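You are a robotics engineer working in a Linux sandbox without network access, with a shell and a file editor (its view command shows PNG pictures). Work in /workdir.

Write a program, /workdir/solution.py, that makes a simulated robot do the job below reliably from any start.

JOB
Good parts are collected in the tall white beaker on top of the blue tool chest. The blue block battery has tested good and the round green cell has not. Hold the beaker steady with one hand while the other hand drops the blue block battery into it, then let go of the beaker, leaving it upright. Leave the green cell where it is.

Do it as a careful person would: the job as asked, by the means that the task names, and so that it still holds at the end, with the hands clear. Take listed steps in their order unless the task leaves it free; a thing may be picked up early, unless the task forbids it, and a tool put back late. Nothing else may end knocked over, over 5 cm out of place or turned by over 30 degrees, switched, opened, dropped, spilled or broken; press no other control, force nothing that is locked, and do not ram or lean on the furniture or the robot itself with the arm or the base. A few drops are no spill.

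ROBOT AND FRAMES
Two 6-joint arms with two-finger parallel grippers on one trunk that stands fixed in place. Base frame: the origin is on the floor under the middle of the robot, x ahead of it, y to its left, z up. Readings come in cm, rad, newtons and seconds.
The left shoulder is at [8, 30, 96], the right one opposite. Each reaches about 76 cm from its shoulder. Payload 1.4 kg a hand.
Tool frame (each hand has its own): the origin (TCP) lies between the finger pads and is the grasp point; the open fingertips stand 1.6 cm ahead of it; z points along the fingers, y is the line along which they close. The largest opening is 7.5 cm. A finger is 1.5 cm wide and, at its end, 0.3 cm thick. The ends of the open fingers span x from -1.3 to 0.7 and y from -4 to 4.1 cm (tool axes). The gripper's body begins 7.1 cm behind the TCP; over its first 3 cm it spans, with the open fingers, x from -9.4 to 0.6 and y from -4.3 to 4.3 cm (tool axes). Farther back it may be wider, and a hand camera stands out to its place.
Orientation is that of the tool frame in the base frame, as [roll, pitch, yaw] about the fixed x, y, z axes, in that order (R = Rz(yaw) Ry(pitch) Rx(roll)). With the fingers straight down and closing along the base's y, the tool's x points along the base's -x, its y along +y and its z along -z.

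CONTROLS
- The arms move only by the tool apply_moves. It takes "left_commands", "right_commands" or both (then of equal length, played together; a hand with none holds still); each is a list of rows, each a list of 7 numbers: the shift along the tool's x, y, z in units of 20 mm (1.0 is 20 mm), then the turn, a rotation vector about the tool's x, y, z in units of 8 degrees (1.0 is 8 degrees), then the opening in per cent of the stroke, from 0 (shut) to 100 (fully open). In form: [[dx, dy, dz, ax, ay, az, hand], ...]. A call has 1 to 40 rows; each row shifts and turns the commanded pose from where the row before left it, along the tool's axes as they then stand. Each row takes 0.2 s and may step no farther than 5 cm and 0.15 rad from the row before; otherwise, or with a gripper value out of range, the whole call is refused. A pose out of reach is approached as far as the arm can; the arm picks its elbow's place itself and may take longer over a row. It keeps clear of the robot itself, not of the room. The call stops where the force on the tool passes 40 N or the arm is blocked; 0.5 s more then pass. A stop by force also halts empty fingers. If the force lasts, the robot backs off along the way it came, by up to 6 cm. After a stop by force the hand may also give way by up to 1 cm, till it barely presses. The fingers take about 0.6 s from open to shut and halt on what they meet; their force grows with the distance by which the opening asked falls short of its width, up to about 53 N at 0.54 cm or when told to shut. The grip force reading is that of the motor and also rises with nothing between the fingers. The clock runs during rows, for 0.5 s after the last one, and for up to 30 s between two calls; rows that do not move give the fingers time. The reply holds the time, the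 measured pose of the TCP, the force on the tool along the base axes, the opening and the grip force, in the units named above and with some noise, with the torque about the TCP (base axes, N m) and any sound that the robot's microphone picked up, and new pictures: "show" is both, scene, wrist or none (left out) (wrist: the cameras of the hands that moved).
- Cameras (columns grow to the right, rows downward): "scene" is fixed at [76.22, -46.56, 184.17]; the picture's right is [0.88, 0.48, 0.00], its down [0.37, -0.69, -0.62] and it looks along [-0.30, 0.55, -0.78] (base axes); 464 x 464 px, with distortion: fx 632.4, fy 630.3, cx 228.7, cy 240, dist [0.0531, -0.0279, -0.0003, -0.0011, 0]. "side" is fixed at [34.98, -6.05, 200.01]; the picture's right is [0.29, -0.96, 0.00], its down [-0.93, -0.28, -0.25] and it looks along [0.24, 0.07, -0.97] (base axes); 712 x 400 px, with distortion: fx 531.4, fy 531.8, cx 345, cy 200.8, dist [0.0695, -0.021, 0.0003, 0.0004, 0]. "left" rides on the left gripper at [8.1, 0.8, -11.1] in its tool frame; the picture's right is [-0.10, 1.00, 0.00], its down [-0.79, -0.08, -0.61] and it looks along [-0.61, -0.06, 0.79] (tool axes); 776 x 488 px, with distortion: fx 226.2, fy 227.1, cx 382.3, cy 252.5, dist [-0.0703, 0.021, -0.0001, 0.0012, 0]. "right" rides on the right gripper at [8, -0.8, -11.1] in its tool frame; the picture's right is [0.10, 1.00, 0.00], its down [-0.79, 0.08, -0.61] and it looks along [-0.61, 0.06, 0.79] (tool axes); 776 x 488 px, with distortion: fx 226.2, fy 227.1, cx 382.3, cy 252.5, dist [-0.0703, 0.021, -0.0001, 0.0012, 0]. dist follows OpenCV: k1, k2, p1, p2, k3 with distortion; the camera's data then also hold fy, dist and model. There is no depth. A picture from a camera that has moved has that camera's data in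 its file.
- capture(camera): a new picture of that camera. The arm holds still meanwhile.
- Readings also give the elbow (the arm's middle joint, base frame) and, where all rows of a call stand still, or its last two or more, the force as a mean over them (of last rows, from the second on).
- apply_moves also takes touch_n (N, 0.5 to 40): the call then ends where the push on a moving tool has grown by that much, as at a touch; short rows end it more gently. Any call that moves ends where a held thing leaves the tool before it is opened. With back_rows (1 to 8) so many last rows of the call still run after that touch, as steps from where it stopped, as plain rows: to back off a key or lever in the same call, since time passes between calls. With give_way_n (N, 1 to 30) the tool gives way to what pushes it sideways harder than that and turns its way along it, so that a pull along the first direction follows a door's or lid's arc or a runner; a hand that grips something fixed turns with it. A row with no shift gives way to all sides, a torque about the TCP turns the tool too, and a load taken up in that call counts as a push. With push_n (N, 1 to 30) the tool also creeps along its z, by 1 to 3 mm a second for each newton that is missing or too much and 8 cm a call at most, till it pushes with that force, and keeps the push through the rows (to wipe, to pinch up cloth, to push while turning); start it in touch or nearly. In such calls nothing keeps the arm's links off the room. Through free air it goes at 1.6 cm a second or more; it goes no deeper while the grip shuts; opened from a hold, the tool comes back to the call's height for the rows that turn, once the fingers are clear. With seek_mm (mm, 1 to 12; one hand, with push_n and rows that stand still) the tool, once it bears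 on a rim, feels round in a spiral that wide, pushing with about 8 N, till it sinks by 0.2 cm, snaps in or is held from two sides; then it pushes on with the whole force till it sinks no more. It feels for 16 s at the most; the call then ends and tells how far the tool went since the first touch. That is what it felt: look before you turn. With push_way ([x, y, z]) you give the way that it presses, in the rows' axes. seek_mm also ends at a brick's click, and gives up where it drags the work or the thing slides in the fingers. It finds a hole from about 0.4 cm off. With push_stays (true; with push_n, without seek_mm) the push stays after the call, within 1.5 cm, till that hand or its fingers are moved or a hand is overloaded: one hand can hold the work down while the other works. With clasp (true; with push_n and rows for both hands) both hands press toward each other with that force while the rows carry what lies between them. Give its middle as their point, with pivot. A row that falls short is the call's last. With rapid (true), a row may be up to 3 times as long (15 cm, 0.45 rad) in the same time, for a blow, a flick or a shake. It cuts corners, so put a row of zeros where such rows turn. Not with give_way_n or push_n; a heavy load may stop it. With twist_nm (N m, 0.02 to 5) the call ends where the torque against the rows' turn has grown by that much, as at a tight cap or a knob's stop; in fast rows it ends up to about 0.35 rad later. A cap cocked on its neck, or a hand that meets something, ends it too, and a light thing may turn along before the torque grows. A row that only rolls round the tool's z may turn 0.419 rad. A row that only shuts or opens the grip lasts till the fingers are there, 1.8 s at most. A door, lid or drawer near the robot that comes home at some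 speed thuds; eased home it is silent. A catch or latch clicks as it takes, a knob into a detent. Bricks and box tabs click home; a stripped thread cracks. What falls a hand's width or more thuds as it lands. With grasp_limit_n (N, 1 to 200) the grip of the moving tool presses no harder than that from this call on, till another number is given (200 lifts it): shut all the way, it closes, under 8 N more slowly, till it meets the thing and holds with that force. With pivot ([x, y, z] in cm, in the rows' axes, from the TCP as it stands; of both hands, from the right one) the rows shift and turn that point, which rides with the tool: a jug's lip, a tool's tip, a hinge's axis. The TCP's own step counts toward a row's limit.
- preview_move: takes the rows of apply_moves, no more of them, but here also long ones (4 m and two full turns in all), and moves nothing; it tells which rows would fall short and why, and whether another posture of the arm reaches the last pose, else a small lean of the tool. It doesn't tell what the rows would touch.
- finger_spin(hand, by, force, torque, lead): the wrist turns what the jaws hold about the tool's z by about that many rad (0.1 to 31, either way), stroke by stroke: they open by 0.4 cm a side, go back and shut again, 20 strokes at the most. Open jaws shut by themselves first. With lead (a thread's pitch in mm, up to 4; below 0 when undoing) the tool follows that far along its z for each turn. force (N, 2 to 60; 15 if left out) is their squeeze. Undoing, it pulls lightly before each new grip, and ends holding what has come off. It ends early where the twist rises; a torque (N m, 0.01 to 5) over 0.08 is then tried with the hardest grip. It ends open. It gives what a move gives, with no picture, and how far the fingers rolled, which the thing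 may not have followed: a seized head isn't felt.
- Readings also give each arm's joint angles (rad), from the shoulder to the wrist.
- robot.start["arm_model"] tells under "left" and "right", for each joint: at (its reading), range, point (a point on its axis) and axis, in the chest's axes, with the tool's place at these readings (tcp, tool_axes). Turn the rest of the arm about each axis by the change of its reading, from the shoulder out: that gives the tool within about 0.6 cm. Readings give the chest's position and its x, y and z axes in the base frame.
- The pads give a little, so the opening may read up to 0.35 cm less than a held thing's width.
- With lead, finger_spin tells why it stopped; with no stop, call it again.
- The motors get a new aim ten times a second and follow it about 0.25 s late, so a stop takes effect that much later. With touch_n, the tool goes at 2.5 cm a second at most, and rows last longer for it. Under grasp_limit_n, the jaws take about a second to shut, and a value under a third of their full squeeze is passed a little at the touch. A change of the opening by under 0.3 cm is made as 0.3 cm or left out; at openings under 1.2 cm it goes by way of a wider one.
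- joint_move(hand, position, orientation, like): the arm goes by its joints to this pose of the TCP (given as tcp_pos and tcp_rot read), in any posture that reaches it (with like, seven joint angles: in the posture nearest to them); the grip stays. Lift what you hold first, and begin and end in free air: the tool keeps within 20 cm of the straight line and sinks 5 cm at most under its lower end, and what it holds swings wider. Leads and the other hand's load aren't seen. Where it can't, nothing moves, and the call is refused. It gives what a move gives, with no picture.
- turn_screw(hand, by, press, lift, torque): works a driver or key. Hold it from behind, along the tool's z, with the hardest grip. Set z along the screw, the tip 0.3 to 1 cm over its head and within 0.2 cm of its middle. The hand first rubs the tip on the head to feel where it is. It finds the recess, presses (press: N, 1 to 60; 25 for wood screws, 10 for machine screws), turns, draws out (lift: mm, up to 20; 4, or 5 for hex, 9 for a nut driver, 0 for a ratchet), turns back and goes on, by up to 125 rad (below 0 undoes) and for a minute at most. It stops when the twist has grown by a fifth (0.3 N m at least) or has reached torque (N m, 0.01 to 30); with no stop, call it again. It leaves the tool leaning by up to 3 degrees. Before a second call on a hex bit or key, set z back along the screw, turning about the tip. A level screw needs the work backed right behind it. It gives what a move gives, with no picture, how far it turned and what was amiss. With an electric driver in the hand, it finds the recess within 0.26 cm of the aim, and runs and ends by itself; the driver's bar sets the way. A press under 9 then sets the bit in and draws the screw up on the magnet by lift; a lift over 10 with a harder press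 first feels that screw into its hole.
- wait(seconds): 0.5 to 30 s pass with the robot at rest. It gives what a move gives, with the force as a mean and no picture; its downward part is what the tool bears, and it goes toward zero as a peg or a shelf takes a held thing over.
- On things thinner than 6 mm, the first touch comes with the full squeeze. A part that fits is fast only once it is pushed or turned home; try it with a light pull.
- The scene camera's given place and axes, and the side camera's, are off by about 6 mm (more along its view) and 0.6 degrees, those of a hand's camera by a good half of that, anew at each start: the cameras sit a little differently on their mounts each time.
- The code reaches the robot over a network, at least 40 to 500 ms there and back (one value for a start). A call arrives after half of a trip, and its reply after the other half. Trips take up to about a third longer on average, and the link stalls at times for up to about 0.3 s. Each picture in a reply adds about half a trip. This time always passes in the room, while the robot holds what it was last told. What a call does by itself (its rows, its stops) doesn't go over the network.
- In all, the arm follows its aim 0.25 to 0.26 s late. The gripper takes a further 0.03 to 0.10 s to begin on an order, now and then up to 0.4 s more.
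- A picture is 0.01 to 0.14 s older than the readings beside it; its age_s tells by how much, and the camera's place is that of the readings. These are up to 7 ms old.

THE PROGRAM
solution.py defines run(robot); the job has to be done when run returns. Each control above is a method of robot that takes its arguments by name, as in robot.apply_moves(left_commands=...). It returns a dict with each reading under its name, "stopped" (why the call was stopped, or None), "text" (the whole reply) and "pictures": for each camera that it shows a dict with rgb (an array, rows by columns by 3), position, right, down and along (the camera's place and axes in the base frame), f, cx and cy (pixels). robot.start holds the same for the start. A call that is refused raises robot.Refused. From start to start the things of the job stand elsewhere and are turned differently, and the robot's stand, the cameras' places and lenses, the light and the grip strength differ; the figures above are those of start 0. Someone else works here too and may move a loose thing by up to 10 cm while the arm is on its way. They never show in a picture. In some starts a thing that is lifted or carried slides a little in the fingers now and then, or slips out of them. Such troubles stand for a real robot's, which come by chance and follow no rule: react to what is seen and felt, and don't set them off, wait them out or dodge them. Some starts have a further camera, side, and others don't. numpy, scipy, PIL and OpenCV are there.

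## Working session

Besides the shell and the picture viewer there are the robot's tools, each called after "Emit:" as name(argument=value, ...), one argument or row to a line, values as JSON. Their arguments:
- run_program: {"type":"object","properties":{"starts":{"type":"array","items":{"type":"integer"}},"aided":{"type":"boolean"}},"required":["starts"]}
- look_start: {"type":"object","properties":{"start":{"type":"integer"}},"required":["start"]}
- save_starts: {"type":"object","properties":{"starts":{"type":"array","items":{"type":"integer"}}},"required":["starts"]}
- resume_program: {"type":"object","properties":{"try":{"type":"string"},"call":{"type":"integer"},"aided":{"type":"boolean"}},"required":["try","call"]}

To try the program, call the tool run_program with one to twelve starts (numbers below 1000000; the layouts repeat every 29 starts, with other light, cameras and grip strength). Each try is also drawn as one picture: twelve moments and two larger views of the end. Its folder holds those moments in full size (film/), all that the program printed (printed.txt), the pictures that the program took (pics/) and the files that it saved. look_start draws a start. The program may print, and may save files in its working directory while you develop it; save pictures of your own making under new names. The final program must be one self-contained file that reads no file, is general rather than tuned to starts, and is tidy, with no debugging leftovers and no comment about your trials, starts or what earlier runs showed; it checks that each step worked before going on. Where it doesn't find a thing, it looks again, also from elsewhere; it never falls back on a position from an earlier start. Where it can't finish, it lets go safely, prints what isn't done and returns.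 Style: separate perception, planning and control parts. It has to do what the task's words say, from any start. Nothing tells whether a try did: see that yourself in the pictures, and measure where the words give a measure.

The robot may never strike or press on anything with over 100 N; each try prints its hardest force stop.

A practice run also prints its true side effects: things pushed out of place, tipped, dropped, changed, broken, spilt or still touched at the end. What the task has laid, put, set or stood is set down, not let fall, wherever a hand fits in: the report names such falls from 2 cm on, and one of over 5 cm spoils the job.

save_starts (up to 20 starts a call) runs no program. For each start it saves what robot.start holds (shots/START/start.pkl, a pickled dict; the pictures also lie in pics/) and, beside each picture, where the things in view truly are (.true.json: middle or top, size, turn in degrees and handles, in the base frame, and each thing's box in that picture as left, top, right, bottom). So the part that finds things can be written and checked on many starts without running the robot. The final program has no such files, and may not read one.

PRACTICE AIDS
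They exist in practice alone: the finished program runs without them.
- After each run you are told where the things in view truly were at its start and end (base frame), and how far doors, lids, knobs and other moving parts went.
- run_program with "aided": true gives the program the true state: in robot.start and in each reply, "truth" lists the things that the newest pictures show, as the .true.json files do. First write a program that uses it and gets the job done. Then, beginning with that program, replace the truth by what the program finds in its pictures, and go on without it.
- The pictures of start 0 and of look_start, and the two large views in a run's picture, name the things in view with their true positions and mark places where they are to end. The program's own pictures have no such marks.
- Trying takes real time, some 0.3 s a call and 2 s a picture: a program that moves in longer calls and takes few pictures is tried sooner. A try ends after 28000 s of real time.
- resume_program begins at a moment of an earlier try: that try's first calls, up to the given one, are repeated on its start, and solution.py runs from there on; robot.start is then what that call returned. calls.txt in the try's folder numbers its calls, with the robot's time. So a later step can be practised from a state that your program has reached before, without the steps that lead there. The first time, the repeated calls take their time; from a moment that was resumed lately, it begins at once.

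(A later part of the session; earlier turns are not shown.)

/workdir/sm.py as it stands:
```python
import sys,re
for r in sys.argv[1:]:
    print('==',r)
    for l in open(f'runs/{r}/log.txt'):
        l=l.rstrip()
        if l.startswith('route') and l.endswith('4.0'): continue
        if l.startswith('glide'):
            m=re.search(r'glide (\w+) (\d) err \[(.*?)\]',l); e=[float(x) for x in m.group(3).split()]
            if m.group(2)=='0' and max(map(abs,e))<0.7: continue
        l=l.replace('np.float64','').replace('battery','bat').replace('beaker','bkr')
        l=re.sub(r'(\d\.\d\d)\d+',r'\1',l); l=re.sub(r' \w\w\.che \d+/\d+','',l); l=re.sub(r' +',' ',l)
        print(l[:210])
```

```bash
cd /workdir && ls && wc -l dev/*.py && python3 sm.py 010_start5 | head -150
```

```text
__pycache__
build.sh
dev
dry.py
dump.py
kin_check.py
lib.py
mont.py
mp.py
old
pics
rp.py
runs
shots
sm.py
solution.py
start0
t1.py
t10.py
t11.py
t12.py
t13.py
t14.py
t15.py
t16.py
t2.py
t3.py
t4.py
t5.py
t6.py
t7.py
t8.py
t9.py
util.py
v
   69 dev/base.py
   53 dev/dbg.py
   21 dev/e1.py
   53 dev/e2.py
   16 dev/e3.py
   70 dev/p0_head.py
  403 dev/p1_percep.py
  153 dev/p1b_scene.py
  176 dev/p2_plan.py
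  280 dev/p2b_stance.py
  106 dev/p3_route.py
  457 dev/p4_control.py
 1857 total
== 010_start5
t=15 look all seen batbeache: bea [ 59.26 -15.99] bat [ 61.84 -26.54] 18 4.45 sc.bea 45/46 sc.bat 22/28 si.bea 69/70 si.bat 17/31 le.bea 64/70 le.bat 12/12 ri.bea 65/70 ri.bat 29/32 TRUE bat [61.9, -26.4, 98.4]
('left', (7.43), 'relay', None, 'shift', array([0., 0., 0.]))
t=30 look left bkr seen beache: bea [ 59.23 -15.58] bat [ 61.78 -26.45] 18 4.45 le.bea 40/46 TRUE bat [61.9, -26.4, 98.4] y24 t0 bkr [59.5, -15.8, 102.5] y7 t0
t=32 look left bkr seen beache: bea [ 59.29 -15.42] bat [ 61.76 -26.43] 18 4.45 le.bea 31/31 TRUE bat [61.9, -26.4, 98.4] y24 t0 bkr [59.5, -15.8, 102.5] y7 t0
t=34 look left bkr seen beache: bea [ 59.25 -15.32] bat [ 61.75 -26.41] 18 4.45 le.bea 31/32 TRUE bat [61.9, -26.4, 98.4] y24 t0 bkr [59.5, -15.8, 102.5] y7 t0
pinch width 0.64 23.8 expected 1.07 tilt 78.0
t=40 look left bkr seen beache: bea [ 59.65 -15.57] bat [ 61.75 -26.42] 18 4.45 le.bea 27/36 TRUE bat [61.9, -26.4, 98.4] y24 t0 bkr [60.4, -16.2, 102.7] y15 t3
t=43 look right bat seen batbeache: bea [ 59.77 -16.06] bat [ 61.78 -26.32] 20 4.45 ri.bea 28/49 ri.bat 30/32 TRUE bat [61.9, -26.4, 98.4] y24 t0 bkr [60.4, -16.2, 102.7] y15 t3
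t=46 look right bat seen batbeache: bea [ 59.98 -16.33] bat [ 61.74 -26.2 ] 23 4.45 ri.bea 19/35 ri.bat 20/27 TRUE bat [61.9, -26.4, 98.4] y24 t0 bkr [60.4, -16.2, 102.7] y15 t3
bat width 1.68 tilt 59.99 cost 0.33
t=59 look right bkr seen che: bea [ 59.98 -16.33] ri.bea 19/35 ri.bat 20/27 TRUE bat [57.0, -20.1, 118.5] y45 t3 bkr [60.4, -16.2, 102.7] y15 t3
t=61 look right bkr seen che: bea [ 59.98 -16.33] ri.bea 19/35 ri.bat 20/27 TRUE bat [59.7, -18.1, 113.4] y45 t2 bkr [60.4, -16.2, 102.7] y15 t3
t=64 look right bkr seen beache: bea [ 59.98 -16.36] ri.bea 23/41 TRUE bat [60.3, -17.6, 109.5] y45 t2 bkr [60.4, -16.2, 102.7] y15 t3
room in mouth 1.87 cost 0.36 tilt 63.0
t=66 heard: thud
t=84 look all seen batbeache: bea [ 60.39 -16.1 ] bat [ 74.35 -29.31] -0 2.55 sc.bea 50/51 sc.bat 9/11 si.bea 69/70 si.bat 0/32 le.bea 66/70 le.bat 0/0 ri.bea 66/70 ri.bat 10/11 TRUE bat [59.9, -14.9, 97.3] y45
('right', (9.57), 'relay', array([56.65, -5.64, -0.48]), 'shift', array([0., 0., 0.]))
t=95 look right bat seen batbeache: bea [ 60.39 -16.12] bat [ 95.47 -27.15] 6 1.7 ri.bea 21/23 ri.bat 5/20 sc.bea 64/69 sc.bat 0/0 si.bea 69/70 si.bat 16/32 TRUE bat [59.9, -14.9, 97.3] y45 t90 bkr [60.7, -16.1
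Setback: the right hand can't get at the bat.
t=106 look all seen batbeache: bea [ 60.41 -16.08] bat [ 67. -29.25] 0 2.55 sc.bea 56/57 sc.bat 10/13 si.bea 69/70 si.bat 5/32 le.bea 68/70 le.bat 0/0 ri.bea 66/70 ri.bat 11/13 TRUE bat [59.9, -14.9, 97.3] y45 
('right', (8.66), 'relay', array([59.66, -4.12, -0.21]), 'shift', array([0., 0., 0.]))
t=115 look right bat seen batbeache: bea [ 60.52 -16.01] bat [ 66.86 -29.52] -0 2.55 ri.bea 43/49 ri.bat 9/10 TRUE bat [59.9, -14.9, 97.3] y45 t90 bkr [60.7, -16.1, 102.5] y18 t0
t=117 look right bat seen beache: bea [ 60.41 -16.06] bat [ 66.86 -29.52] -0 2.55 ri.bea 26/33 sc.bea 62/67 si.bea 69/70 TRUE bat [59.9, -14.9, 97.3] y45 t90 bkr [60.7, -16.1, 102.5] y18 t0
bat width 0.85 tilt 45.0 cost 0.68
Setback: the fingers missed the bat.
t=138 look all seen batbeache: bea [ 60.43 -16.01] bat [ 71.6 -29.15] -1 2.55 sc.bea 58/59 sc.bat 11/16 si.bea 69/70 si.bat 5/32 le.bea 67/70 le.bat 0/0 ri.bea 66/70 ri.bat 12/16 TRUE bat [59.9, -14.9, 97.3] y4
('right', (9.35), 'relay', array([59.66, -2.55, -0.33]), 'shift', array([0., 0., 0.]))
Setback: the bat isn't where it was.
t=160 look all seen batbeache: bea [ 60.42 -16. ] bat [ 71.52 -29.17] -1 2.55 sc.bea 54/55 sc.bat 6/6 si.bea 69/70 si.bat 3/32 le.bea 67/70 le.bat 0/0 ri.bea 66/70 ri.bat 6/6 TRUE bat [59.9, -14.9, 97.3] y45 t9
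('right', (9.37), 'relay', array([58.16, -4.05, -0.46]), 'shift', array([0., 0., 0.]))
Setback: the bat isn't where it was.
t=178 look all seen beache: bea [ 60.42 -16.01] bat [ 71.53 -29.17] -1 2.55 sc.bea 56/57 si.bea 69/70 le.bea 67/70 ri.bea 64/70 TRUE bat [59.9, -14.9, 97.3] y45 t90 bkr [60.7, -16.1, 102.5] y18 t0
t=187 look all seen beache: bea [ 60.41 -16. ] bat [ 71.51 -29.15] -1 2.55 sc.bea 68/70 si.bea 69/70 le.bea 65/70 ri.bea 66/70 TRUE bat [59.9, -14.9, 97.3] y45 t90 bkr [60.7, -16.1, 102.5] y18 t0
t=199 look all seen beache: bea [ 60.36 -15.95] bat [ 71.49 -29.1 ] -1 2.55 sc.bea 68/70 si.bea 69/70 le.bea 68/70 ri.bea 62/70 TRUE bat [59.9, -14.9, 97.3] y45 t90 bkr [60.7, -16.1, 102.5] y18 t0
Setback: the bat isn't to be seen on the chest.
t=208 look all seen batbeache: bea [ 60.37 -15.89] bat [ 67.2 -29.05] 0 2.55 sc.bea 54/55 sc.bat 10/14 si.bea 69/70 si.bat 0/32 le.bea 66/70 le.bat 0/0 ri.bea 66/70 ri.bat 10/14 TRUE bat [59.9, -14.9, 97.3] y45
('right', (8.36), 'relay', array([58.09, -2.43, -0.18]), 'shift', array([0., 0., 0.]))
t=219 look right bat seen batbeache: bea [ 60.52 -15.79] bat [ 67.09 -29.31] -0 2.55 ri.bea 42/49 ri.bat 9/10 TRUE bat [59.9, -14.9, 97.3] y45 t90 bkr [60.7, -16.1, 102.5] y18 t0
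Setback: the bat isn't where it was.
t=231 look all seen batbeache: bea [ 60.4 -15.83] bat [ 70.72 -28.94] -1 2.55 sc.bea 57/58 sc.bat 11/16 si.bea 69/70 si.bat 7/32 le.bea 69/70 le.bat 0/0 ri.bea 65/70 ri.bat 11/16 TRUE bat [59.9, -14.9, 97.3] y4
('right', (9.33), 'relay', array([59.6 , -0.86, -0.17]), 'shift', array([0., 0., 0.]))
Setback: the bat isn't where it was.
t=252 look all seen batbeache: bea [ 60.43 -15.76] bat [ 70.42 -28.87] -1 2.55 sc.bea 50/51 sc.bat 12/16 si.bea 69/70 si.bat 5/32 le.bea 67/70 le.bat 0/0 ri.bea 67/70 ri.bat 12/16 TRUE bat [59.9, -14.9, 97.3] y
('right', (9.14), 'relay', array([59.61, -0.8 , -0.16]), 'shift', array([0., 0., 0.]))
Setback: the bat isn't where it was.
t=272 look all seen batbeache: bea [ 60.43 -15.77] bat [ 70.39 -28.91] -0 2.55 sc.bea 55/56 sc.bat 6/6 si.bea 69/70 si.bat 0/32 le.bea 67/70 le.bat 0/0 ri.bea 66/70 ri.bat 7/7 TRUE bat [59.9, -14.9, 97.3] y45 t
('right', (9.04), 'relay', array([59.61, -0.8 , -0.16]), 'shift', array([0., 0., 0.]))
Setback: the bat isn't where it was.
t=288 look all seen batbeache: bea [ 60.45 -15.71] bat [ 70.74 -28.82] -1 2.55 sc.bea 56/57 sc.bat 11/16 si.bea 69/70 si.bat 6/32 le.bea 68/70 le.bat 0/0 ri.bea 66/70 ri.bat 12/16 TRUE bat [59.9, -14.9, 97.3] y
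('right', (9.22), 'relay', array([56.64, -3.77, -0.45]), 'shift', array([0., 0., 0.]))
t=297 look right bat seen batbeache: bea [ 60.44 -15.67] bat [ 70.58 -29.09] -1 2.55 ri.bea 27/28 ri.bat 9/10 TRUE bat [59.9, -14.9, 97.3] y45 t90 bkr [60.7, -16.1, 102.5] y18 t0
t=299 look right bat seen beache: bea [ 60.46 -15.71] bat [ 70.58 -29.09] -1 2.55 ri.bea 22/24 sc.bea 64/68 si.bea 69/70 TRUE bat [59.9, -14.9, 97.3] y45 t90 bkr [60.7, -16.1, 102.5] y18 t0
glide right 1 err [ 0.1 -0.03 -0.16] trim [-0.05 -0.01 -0.18] [13.2, -1.5, 2.9]
bat width 0.93 tilt 50.0 cost 1.52
Setback: the fingers missed the bat.
t=321 look all seen batbeache: bea [ 60.47 -15.68] bat [ 65.21 -28.83] 0 2.55 sc.bea 56/57 sc.bat 10/14 si.bea 69/70 si.bat 1/32 le.bea 67/70 le.bat 1/7 ri.bea 66/70 ri.bat 10/14 TRUE bat [59.9, -14.9, 97.3] y4
('right', (7.97), 'relay', array([58.16, -3.72, -0.06]), 'shift', array([0., 0., 0.]))
Setback: the bat isn't where it was.
t=339 look all seen beache: bea [ 60.48 -15.67] bat [ 65.21 -28.83] 0 2.55 sc.bea 50/51 si.bea 69/70 le.bea 67/70 ri.bea 68/70 TRUE bat [59.9, -14.9, 97.3] y45 t90 bkr [60.7, -16.1, 102.5] y18 t0
t=348 look all seen beache: bea [ 60.47 -15.68] bat [ 65.21 -28.83] 0 2.55 sc.bea 68/70 si.bea 69/70 le.bea 65/70 ri.bea 66/70 TRUE bat [59.9, -14.9, 97.3] y45 t90 bkr [60.7, -16.1, 102.5] y18 t0
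t=358 look all seen beache: bea [ 60.45 -15.66] bat [ 65.2 -28.81] 0 2.55 sc.bea 68/70 si.bea 69/70 le.bea 68/70 ri.bea 64/70 TRUE bat [59.9, -14.9, 97.3] y45 t90 bkr [60.7, -16.1, 102.5] y18 t0
Setback: the bat isn't to be seen on the chest.
Not done: the bat isn't in the bkr (the bat isn't to be seen on the chest).
```

```bash
cd /workdir && cat dev/p4_control.py
```

```text
# ======================================================================================
# Control
# ======================================================================================

class Setback(Exception):
    """A step didn't work; the job goes on from a fresh look."""


class Impasse(Setback):
    """The job can't go on as the things stand."""


class Link:
    """Calls the robot's controls and keeps the newest readings."""

    def __init__(self, robot):
        self.robot, self.readings = robot, dict(robot.start)

    def call(self, control, **arguments):
        try:
            reply = getattr(self.robot, control)(**arguments)
        except self.robot.Refused as refusal:
            raise Setback(f"{control} was refused: {refusal}") from refusal
        self.readings.update(reply)
        if reply.get("stopped"):
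            raise Setback(f"a move was stopped: {reply['stopped']}")
        return reply


class Hand:
    """Drives one arm along paths given as joint readings, leading each joint by its friction and sag."""
    ROW_TIME, ROW_SHIFT, ROW_TURN = 0.2, 2.0, 8 * DEG
    FRICTION = np.array([0.19, 0.68, 0.3, 0.47, 0.45, 0.38]) * DEG
    SAG = np.array([0, -0.15, -0.1, -0.1, 0, 0]) * DEG

    def __init__(self, link, side):
        self.link, self.side = link, side
        self.arm = Arm(side, link.readings["arm_model"][side], link.readings["chest position"])
        self.opening = STROKE       # as told; width is as measured
        self.stance = None          # the stance that the hand is in or on its last stretch to
        self.settle()

    @property
    def joints(self):
        return np.delete(self.link.readings[f"{self.side}_joint angles"], 2)

    @property
    def width(self):
        return self.link.readings[f"{self.side}_gripper_width"]

    def pose(self):
        return self.arm.pose(self.joints)

    def balls(self):
        return self.arm.balls(self.joints, self.width)

    def settle(self):
        """Starts afresh from where the arm is."""
        self.goal = self.aim = self.joints
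        self.slack, self.trim = np.zeros(6), np.zeros(3)

    def send(self, steps, **options):
        """Plays steps (shift and turn, in tool axes) with the present opening."""
        rows = np.c_[steps[:, :3] / self.ROW_SHIFT, steps[:, 3:] / self.ROW_TURN,
                     np.full(len(steps), np.clip(100 * self.opening / STROKE, 0, 100))]
        try:
            for part in np.array_split(rows, -(-len(rows) // 40)):
                self.link.call("apply_moves", **{f"{self.side}_commands": part.tolist()}, **options)
        except Setback:
            self.settle()
            raise

    def steps_along(self, path):
        positions, axes = self.arm.read_pose(path)
        return np.c_[np.einsum("nij,ni->nj", axes[:-1], np.diff(positions, axis=0)),
                     Rotation.from_matrix(transposed(axes[:-1]) @ axes[1:]).as_rotvec()]

    def follow(self, waypoints, speed):
        """Moves through joint waypoints at about this speed (cm/s), easing in and out."""
        corners = np.array([self.goal, *waypoints])
        path = np.vstack([np.linspace(a, b, 30, endpoint=False) for a, b in zip(corners, corners[1:])] + [corners[-1]])
        steps = self.steps_along(path)
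        times = np.r_[0, np.cumsum(np.maximum(length(steps[:, :3]), 30 * length(steps[:, 3:])) / speed + 1e-9)]
        share = np.linspace(0, 1, int(1.3 * times[-1] / self.ROW_TIME) + 3)
        share -= 0.3 * np.sin(2 * np.pi * share) / (2 * np.pi)
        rows = np.stack([np.interp(np.r_[share, 1] * times[-1], times, joint) for joint in path.T], 1)
        aims = [self.aim]
        for before, row in zip(rows, rows[1:]):
            self.slack = np.clip(self.slack + 8 * (row - before), -self.FRICTION, self.FRICTION)
            aims.append(row + self.slack + self.SAG)
        self.send(self.steps_along(np.array(aims)))
        self.goal, self.aim = corners[-1], aims[-1]
        if length(self.arm.pose(self.goal)[0] - self.pose()[0]) > 3:
            self.settle()
            raise Setback(f"the {self.side} hand didn't get where it was sent")

    def glide(self, position, axes, tolerance=np.inf, speed=4.0):
        """A short straight move, corrected till it ends within the tolerance; gives how far off it ends."""
        for attempt in range(3):
            start, start_axes = self.arm.pose(self.goal)
            turn = Rotation.from_matrix(start_axes.T @ axes).as_rotvec()
            share = np.linspace(0, 1, 5)[1:, None]
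            self.follow(self.arm.solve(start + share * (position + self.trim - start),
                                       start_axes @ Rotation.from_rotvec(share * turn).as_matrix())[0], speed)
            miss = position - self.pose()[0]
            debug('glide', self.side, attempt, 'err', -miss, 'trim', self.trim, self.link.readings[self.side + '_force'])
            self.trim = np.clip(0.8 * self.trim + 0.6 * miss, -1, 1)
            if length(miss) < tolerance:
                break
        return length(miss)

    def set_opening(self, opening):
        self.opening = opening
        self.send(np.zeros((4, 6)))

    def grip(self, force):
        self.opening = 0.0
        self.send(np.zeros((5, 6)), grasp_limit_n=force)


class Job:
    """The steps of the job, each checked before the next."""
    ROUNDS = 14
    RIM_FORCE, BATTERY_FORCE = 18.0, 40.0
    RIM_WIDTH, BATTERY_WIDTH = (0.12, 1.2), (1.2, 5.3)      # what the opening reads when they are held

    def __init__(self, robot):
        self.link = Link(robot)
        self.hands = {side: Hand(self.link, side) for side in SIDES}
        self.scene = Scene({side: hand.arm for side, hand in self.hands.items()})
        self.fixed_cameras = [name for name in ("scene", "side") if name in robot.start["pictures"]]
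        self.holder = self.carrier = None       # the hands on the beaker and on the battery
        self.pick = self.carried = None         # the stance that the battery was taken in, and the battery then
        self.mover = self.home = None           # the hand that has moved the beaker, and from where
        self.dropped = False

    # ---- looking

    def views(self, names):
        pictures = {name: self.link.call("capture", camera=name)["pictures"][name] for name in names}
        postures = {side: (hand.joints, hand.width) for side, hand in self.hands.items()}
        return [self.scene.view(name, picture, postures) for name, picture in pictures.items()]

    def look(self, hand, name):
        """Sights a thing with a hand's camera; a loose one is searched for with all if it isn't where it was."""
        views = self.views([hand.side])
        seen, hidden = self.scene.update(views, ())
        if name not in seen and not (name == "beaker" and self.holder):
            seen, hidden = self.scene.update(views + self.views(self.fixed_cameras), (name,))
            if name not in seen | hidden:
                raise Setback(f"the {name} isn't where it was")
        debug_look(self, hand, name, seen)
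        return getattr(self.scene, name)

    def find_chest(self):
        """Finds the chest, if need be after drawing the hands back and up to see better."""
        views = self.views(self.fixed_cameras)
        self.scene.find_chest(views)
        for swing in (0.0, 0.4, -0.4):
            if not self.scene.chest:
                for hand in self.hands.values():
                    hand.follow(blind_rise(hand.arm, hand.goal, swing), 10)
                views = self.views([*self.fixed_cameras, *SIDES])
                self.scene.find_chest(views)
        if not self.scene.chest:
            raise Impasse("the tool chest isn't to be seen")
        self.scene.update(views, ("beaker",))

    def survey(self):
        """Looks over the mat with every camera, from other places too while a thing is missing."""
        free = [hand for hand in self.hands.values() if hand is not self.holder]
        for number in range(3):
            for hand in free:
                self.withdraw(hand, number)
            views = self.views([*self.fixed_cameras, *(hand.side for hand in free)])
            seen = self.scene.update(views, ("battery",) if self.holder else ("beaker", "battery"))[0]
            self.scene.find_cell(views)
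            debug_look(self, None, '', seen)
            if ("beaker" in seen or self.holder) and ("battery" in seen or self.dropped):
                break
        return seen

    # ---- moving

    def other_hand(self, hand):
        return self.hands[other(hand.side)]

    def gap_function(self, hand):
        obstacles = [self.other_hand(hand).balls(), cell_balls(self.scene.cell)]
        if self.scene.battery:
            obstacles.append(battery_balls(self.scene.battery))
        return gap_function(hand.arm, self.scene, np.vstack(obstacles), max(hand.opening, hand.width),
                            load_of(self.pick, self.carried) if hand is self.carrier else None)

    def travel(self, hand, position, axes):
        """Takes a hand to a pose by a route that keeps clear of everything."""
        goal, gap_of = hand.arm.solve(position + hand.trim, axes)[0], self.gap_function(hand)
        for margin in (4.0, 2.5, 1.5, 0.8):
            waypoints = route(hand.arm, hand.goal, goal, gap_of, margin)
            if waypoints:
                debug('route', hand.side, len(waypoints), margin)
                return hand.follow(waypoints, 9 if hand is self.carrier else 14)
        raise Setback(f"the {hand.side} hand has no free route")

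    def withdraw(self, hand, number=0):
        """Takes an empty hand back to where it is out of the way and overlooks the mat."""
        position, axes = lookout(hand.arm, self.scene, number)
        if length(position - hand.pose()[0]) > 3:
            self.travel(hand, position, axes)
        if hand.opening < STROKE:
            hand.set_opening(STROKE)

    def approach(self, hand, name, choose, distance):
        """Brings a hand to this distance before a stance, sighting the thing on the way, and gives the stance.

        choose() gives the stance, and a new one where the thing turns out to stand elsewhere.
        """
        stance, near = choose(), False
        for _ in range(7):
            if not stance:
                break
            if hand is not self.carrier:
                hand.opening = stance.opening
            position, axes = stance.backed(distance)
            self.travel(hand, position if near else stand_off(hand.arm, position, axes, self.gap_function(hand)), axes)
            before = getattr(self.scene, name)
            thing = self.look(hand, name)
            if has_moved(before, thing, stance):
                stance, near = choose(), False
            elif near:
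                hand.stance = stance.at(thing.place)
                return hand.stance
            else:
                stance, near = stance.at(thing.place), True
        raise Setback(f"the {hand.side} hand can't get at the {name}")

    def leave(self, hand):
        """Backs a hand out of its stance; it lets go first of anything but a carried battery."""
        stance = hand.stance
        if hand is not self.carrier:
            hand.set_opening(stance.opening)
        if hand is self.holder:
            self.holder = None
        position, axes = hand.pose()
        hand.stance = None
        hand.glide(position + max(4.5 - dot(position - stance.position, stance.way_out), 1) * stance.way_out, axes)

    # ---- the beaker

    def holds_beaker(self, hand):
        return hand.opening == 0 and self.RIM_WIDTH[0] < hand.width < self.RIM_WIDTH[1]

    def take_beaker(self, hand, planned):
        """Pinches the beaker's wall at the rim."""
        def choose():
            return planned if planned and apart(planned.place, self.scene.beaker.place) < 1.2 else None

        pinch = self.approach(hand, "beaker", choose, 4.0)
        hand.glide(*pinch.backed(2.4))
        beaker = self.look(hand, "beaker")
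        if apart(beaker.place, pinch.place) > 1:
            raise Setback("the beaker has been moved")
        hand.stance = pinch.at(beaker.place)
        if hand.glide(*hand.stance.backed(0), 0.4, speed=3) > 1:
            raise Setback("the fingers don't get down over the rim")
        hand.grip(self.RIM_FORCE)
        debug('pinch width', hand.width, self.link.readings[hand.side + '_grip_force'], 'expected', pinch.opening - 1.9, 'tilt', np.arccos(-pinch.axes[2, 2]) / DEG)
        if not self.holds_beaker(hand):
            raise Setback("the fingers missed the beaker's wall")
        self.holder = hand
        self.look(hand, "beaker")

    def carry_beaker(self, place):
        """Moves the held beaker to a place, lifted just clear of the mat."""
        hand, shift = self.holder, (place - self.scene.beaker.place) * [1, 1, 0]
        position, axes = hand.pose()
        for step in (1.2 * UP, 1.2 * UP + shift):
            hand.glide(position + step, axes, speed=3)
        hand.stance = hand.stance.at(hand.stance.place + shift)
        hand.glide(position + shift - 0.1 * UP, axes, 0.4, speed=2)
        self.scene.expect(Beaker(place))
        self.look(hand, "beaker")
        if not self.holds_beaker(hand):
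            raise Setback("the beaker slipped out of the fingers")

    def beaker_displaced(self):
        return self.mover is not None and apart(self.scene.beaker.place, self.home) > 2

    def release_beaker(self):
        """Lets go of the beaker, in its old place if this hand has moved it."""
        if self.holder is self.mover and self.beaker_displaced():
            self.carry_beaker(self.home)
        self.leave(self.holder)

    # ---- the battery

    def holds_battery(self, hand):
        return hand.opening == 0 and self.BATTERY_WIDTH[0] < hand.width < self.BATTERY_WIDTH[1]

    def choose_pick(self, hand):
        return Planner(self.scene).pick(hand.side, self.other_hand(hand).balls())

    def take_battery(self, hand):
        """Takes the battery and lifts it clear of the mat."""
        pick = self.approach(hand, "battery", lambda: self.choose_pick(hand), 5.0)
        if hand.glide(*pick.backed(0), 0.5) > 1.2:
            raise Setback("the fingers don't get around the battery")
        hand.grip(self.BATTERY_FORCE)
        debug('battery width', hand.width, 'tilt', np.arccos(-pick.axes[2, 2]) / DEG, 'cost', pick.cost)
        if not self.holds_battery(hand):
            raise Setback("the fingers missed the battery")
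        position, axes = hand.pose()
        self.carrier, self.carried, self.pick = hand, self.scene.battery, replace(pick, position=position, axes=axes)
        self.scene.forget_battery()
        hand.stance = None
        hand.glide(*self.pick.lifted())
        self.check_load()

    def check_load(self):
        if not self.holds_battery(self.carrier):
            raise Setback("the battery slipped out of the fingers")

    def set_down_battery(self, place):
        """Sets the carried battery on the mat at a place."""
        hand, down = self.carrier, self.pick.at(place)
        self.travel(hand, *down.lifted())
        self.scene.update(self.views([hand.side]), ())
        hand.stance = down
        hand.glide(down.position - 0.1 * UP, down.axes, 0.4, speed=2.5)
        self.check_load()
        self.carrier = None
        self.scene.expect(replace(self.carried, place=place))
        self.leave(hand)

    def drop_battery(self):
        """Brings the battery into the mouth of the held beaker and lets go of it."""
        hand, load = self.carrier, load_of(self.pick, self.carried)

        def choose():
            return Planner(self.scene).drop(hand.side, load, hand.width, self.holder.balls())

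        drop = self.approach(hand, "beaker", choose, 4.0)
        hand.glide(*drop.backed(0), 0.5)
        self.look(hand, "beaker")
        self.check_load()
        debug('room in mouth', self.room_in_mouth(), 'cost', drop.cost, 'tilt', np.arccos(-drop.axes[2, 2]) / DEG)
        if self.room_in_mouth() < 0.2:
            raise Setback("the battery isn't over the beaker's mouth")
        if not self.holds_beaker(self.holder):
            raise Setback("the beaker slipped out of the fingers")
        self.carrier, self.dropped = None, True
        self.leave(hand)
        self.withdraw(hand)

    def room_in_mouth(self):
        return room_in_mouth(load_balls(load_of(self.pick, self.carried), *self.carrier.pose()), self.scene.beaker)

    # ---- the whole job

    def work(self):
        """Goes on from where the job stands; tells whether it is done."""
        if not self.scene.chest:
            self.find_chest()
        seen = self.survey()
        if "battery" in seen:
            self.dropped = False
        if self.holder:
            if "battery" in seen and cost_of(self.choose_pick(self.other_hand(self.holder))) < 8:
                self.collect()
            self.release_beaker()
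        elif "beaker" not in seen:
            raise Impasse("the beaker isn't to be seen standing")
        elif "battery" in seen:
            self.carry_out(Planner(self.scene).plan())
        elif not self.dropped:
            raise Impasse("the battery isn't to be seen on the chest")
        elif self.beaker_displaced():
            self.take_beaker(self.mover, Planner(self.scene).pinch(self.mover.side))
            self.release_beaker()
        else:
            return True
        return False

    def carry_out(self, plan):
        debug(plan and (plan.holder, plan.cost, 'relay', plan.relay and plan.relay.place, 'shift', plan.held_at - plan.pinch.place))
        if not plan:
            raise Impasse("the things stand out of the hands' reach")
        hand = self.hands[plan.holder]
        if plan.relay:
            self.take_battery(hand)
            self.set_down_battery(relay_place(self.pick, plan.relay))
            return
        self.take_beaker(hand, plan.pinch)
        if apart(plan.held_at, plan.pinch.place) > 0:
            if not self.beaker_displaced():
                self.mover, self.home = hand, plan.pinch.place
            self.carry_beaker(plan.held_at)
        self.collect()
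        self.release_beaker()

    def collect(self):
        self.take_battery(self.other_hand(self.holder))
        self.drop_battery()

    def recover(self):
        """After a setback, brings the hands into the clear; only a beaker that is well held stays in hand."""
        self.link.call("wait", seconds=1.0)
        if self.carrier and not self.holds_battery(self.carrier):
            self.dropped = self.room_in_mouth() > -2
            self.carrier = None
        for hand in self.hands.values():
            if hand.stance and not (hand is self.holder and self.holds_beaker(hand)):
                self.leave(hand)
        if self.carrier:
            self.set_down_battery(self.pick.place)

    def run(self):
        """Works till the job is done; gives what stands in the way if it can't be."""
        troubles, upset = [], False
        for _ in range(self.ROUNDS):
            try:
                if upset:
                    self.recover()
                upset = False
                if self.work():
                    return None
            except Setback as setback:
                print(f"Setback: {setback}.")
                troubles, upset = troubles + [setback], True
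                if sum(isinstance(trouble, Impasse) for trouble in troubles) > 1:
                    break
        self.let_go()
        return str(troubles[-1]) if troubles else "the steps didn't lead to the end"

    def let_go(self):
        """Sets down and lets go of what is held and draws the hands back, as far as that works."""
        for _ in range(3):
            try:
                self.recover()
                if self.holder:
                    self.release_beaker()
                for hand in self.hands.values() if self.scene.chest else ():
                    self.withdraw(hand)
                return
            except Setback as setback:
                print(f"Setback: {setback}.")


def run(robot):
    job = Job(robot)
    obstacle = job.run()
    if not obstacle:
        print("Done: the battery is in the beaker, which stands upright and free.")
    elif job.dropped:
        print(f"Not done: the battery was dropped in, but the beaker isn't known to be as it should ({obstacle}).")
    else:
        print(f"Not done: the battery isn't in the beaker ({obstacle}).")
```

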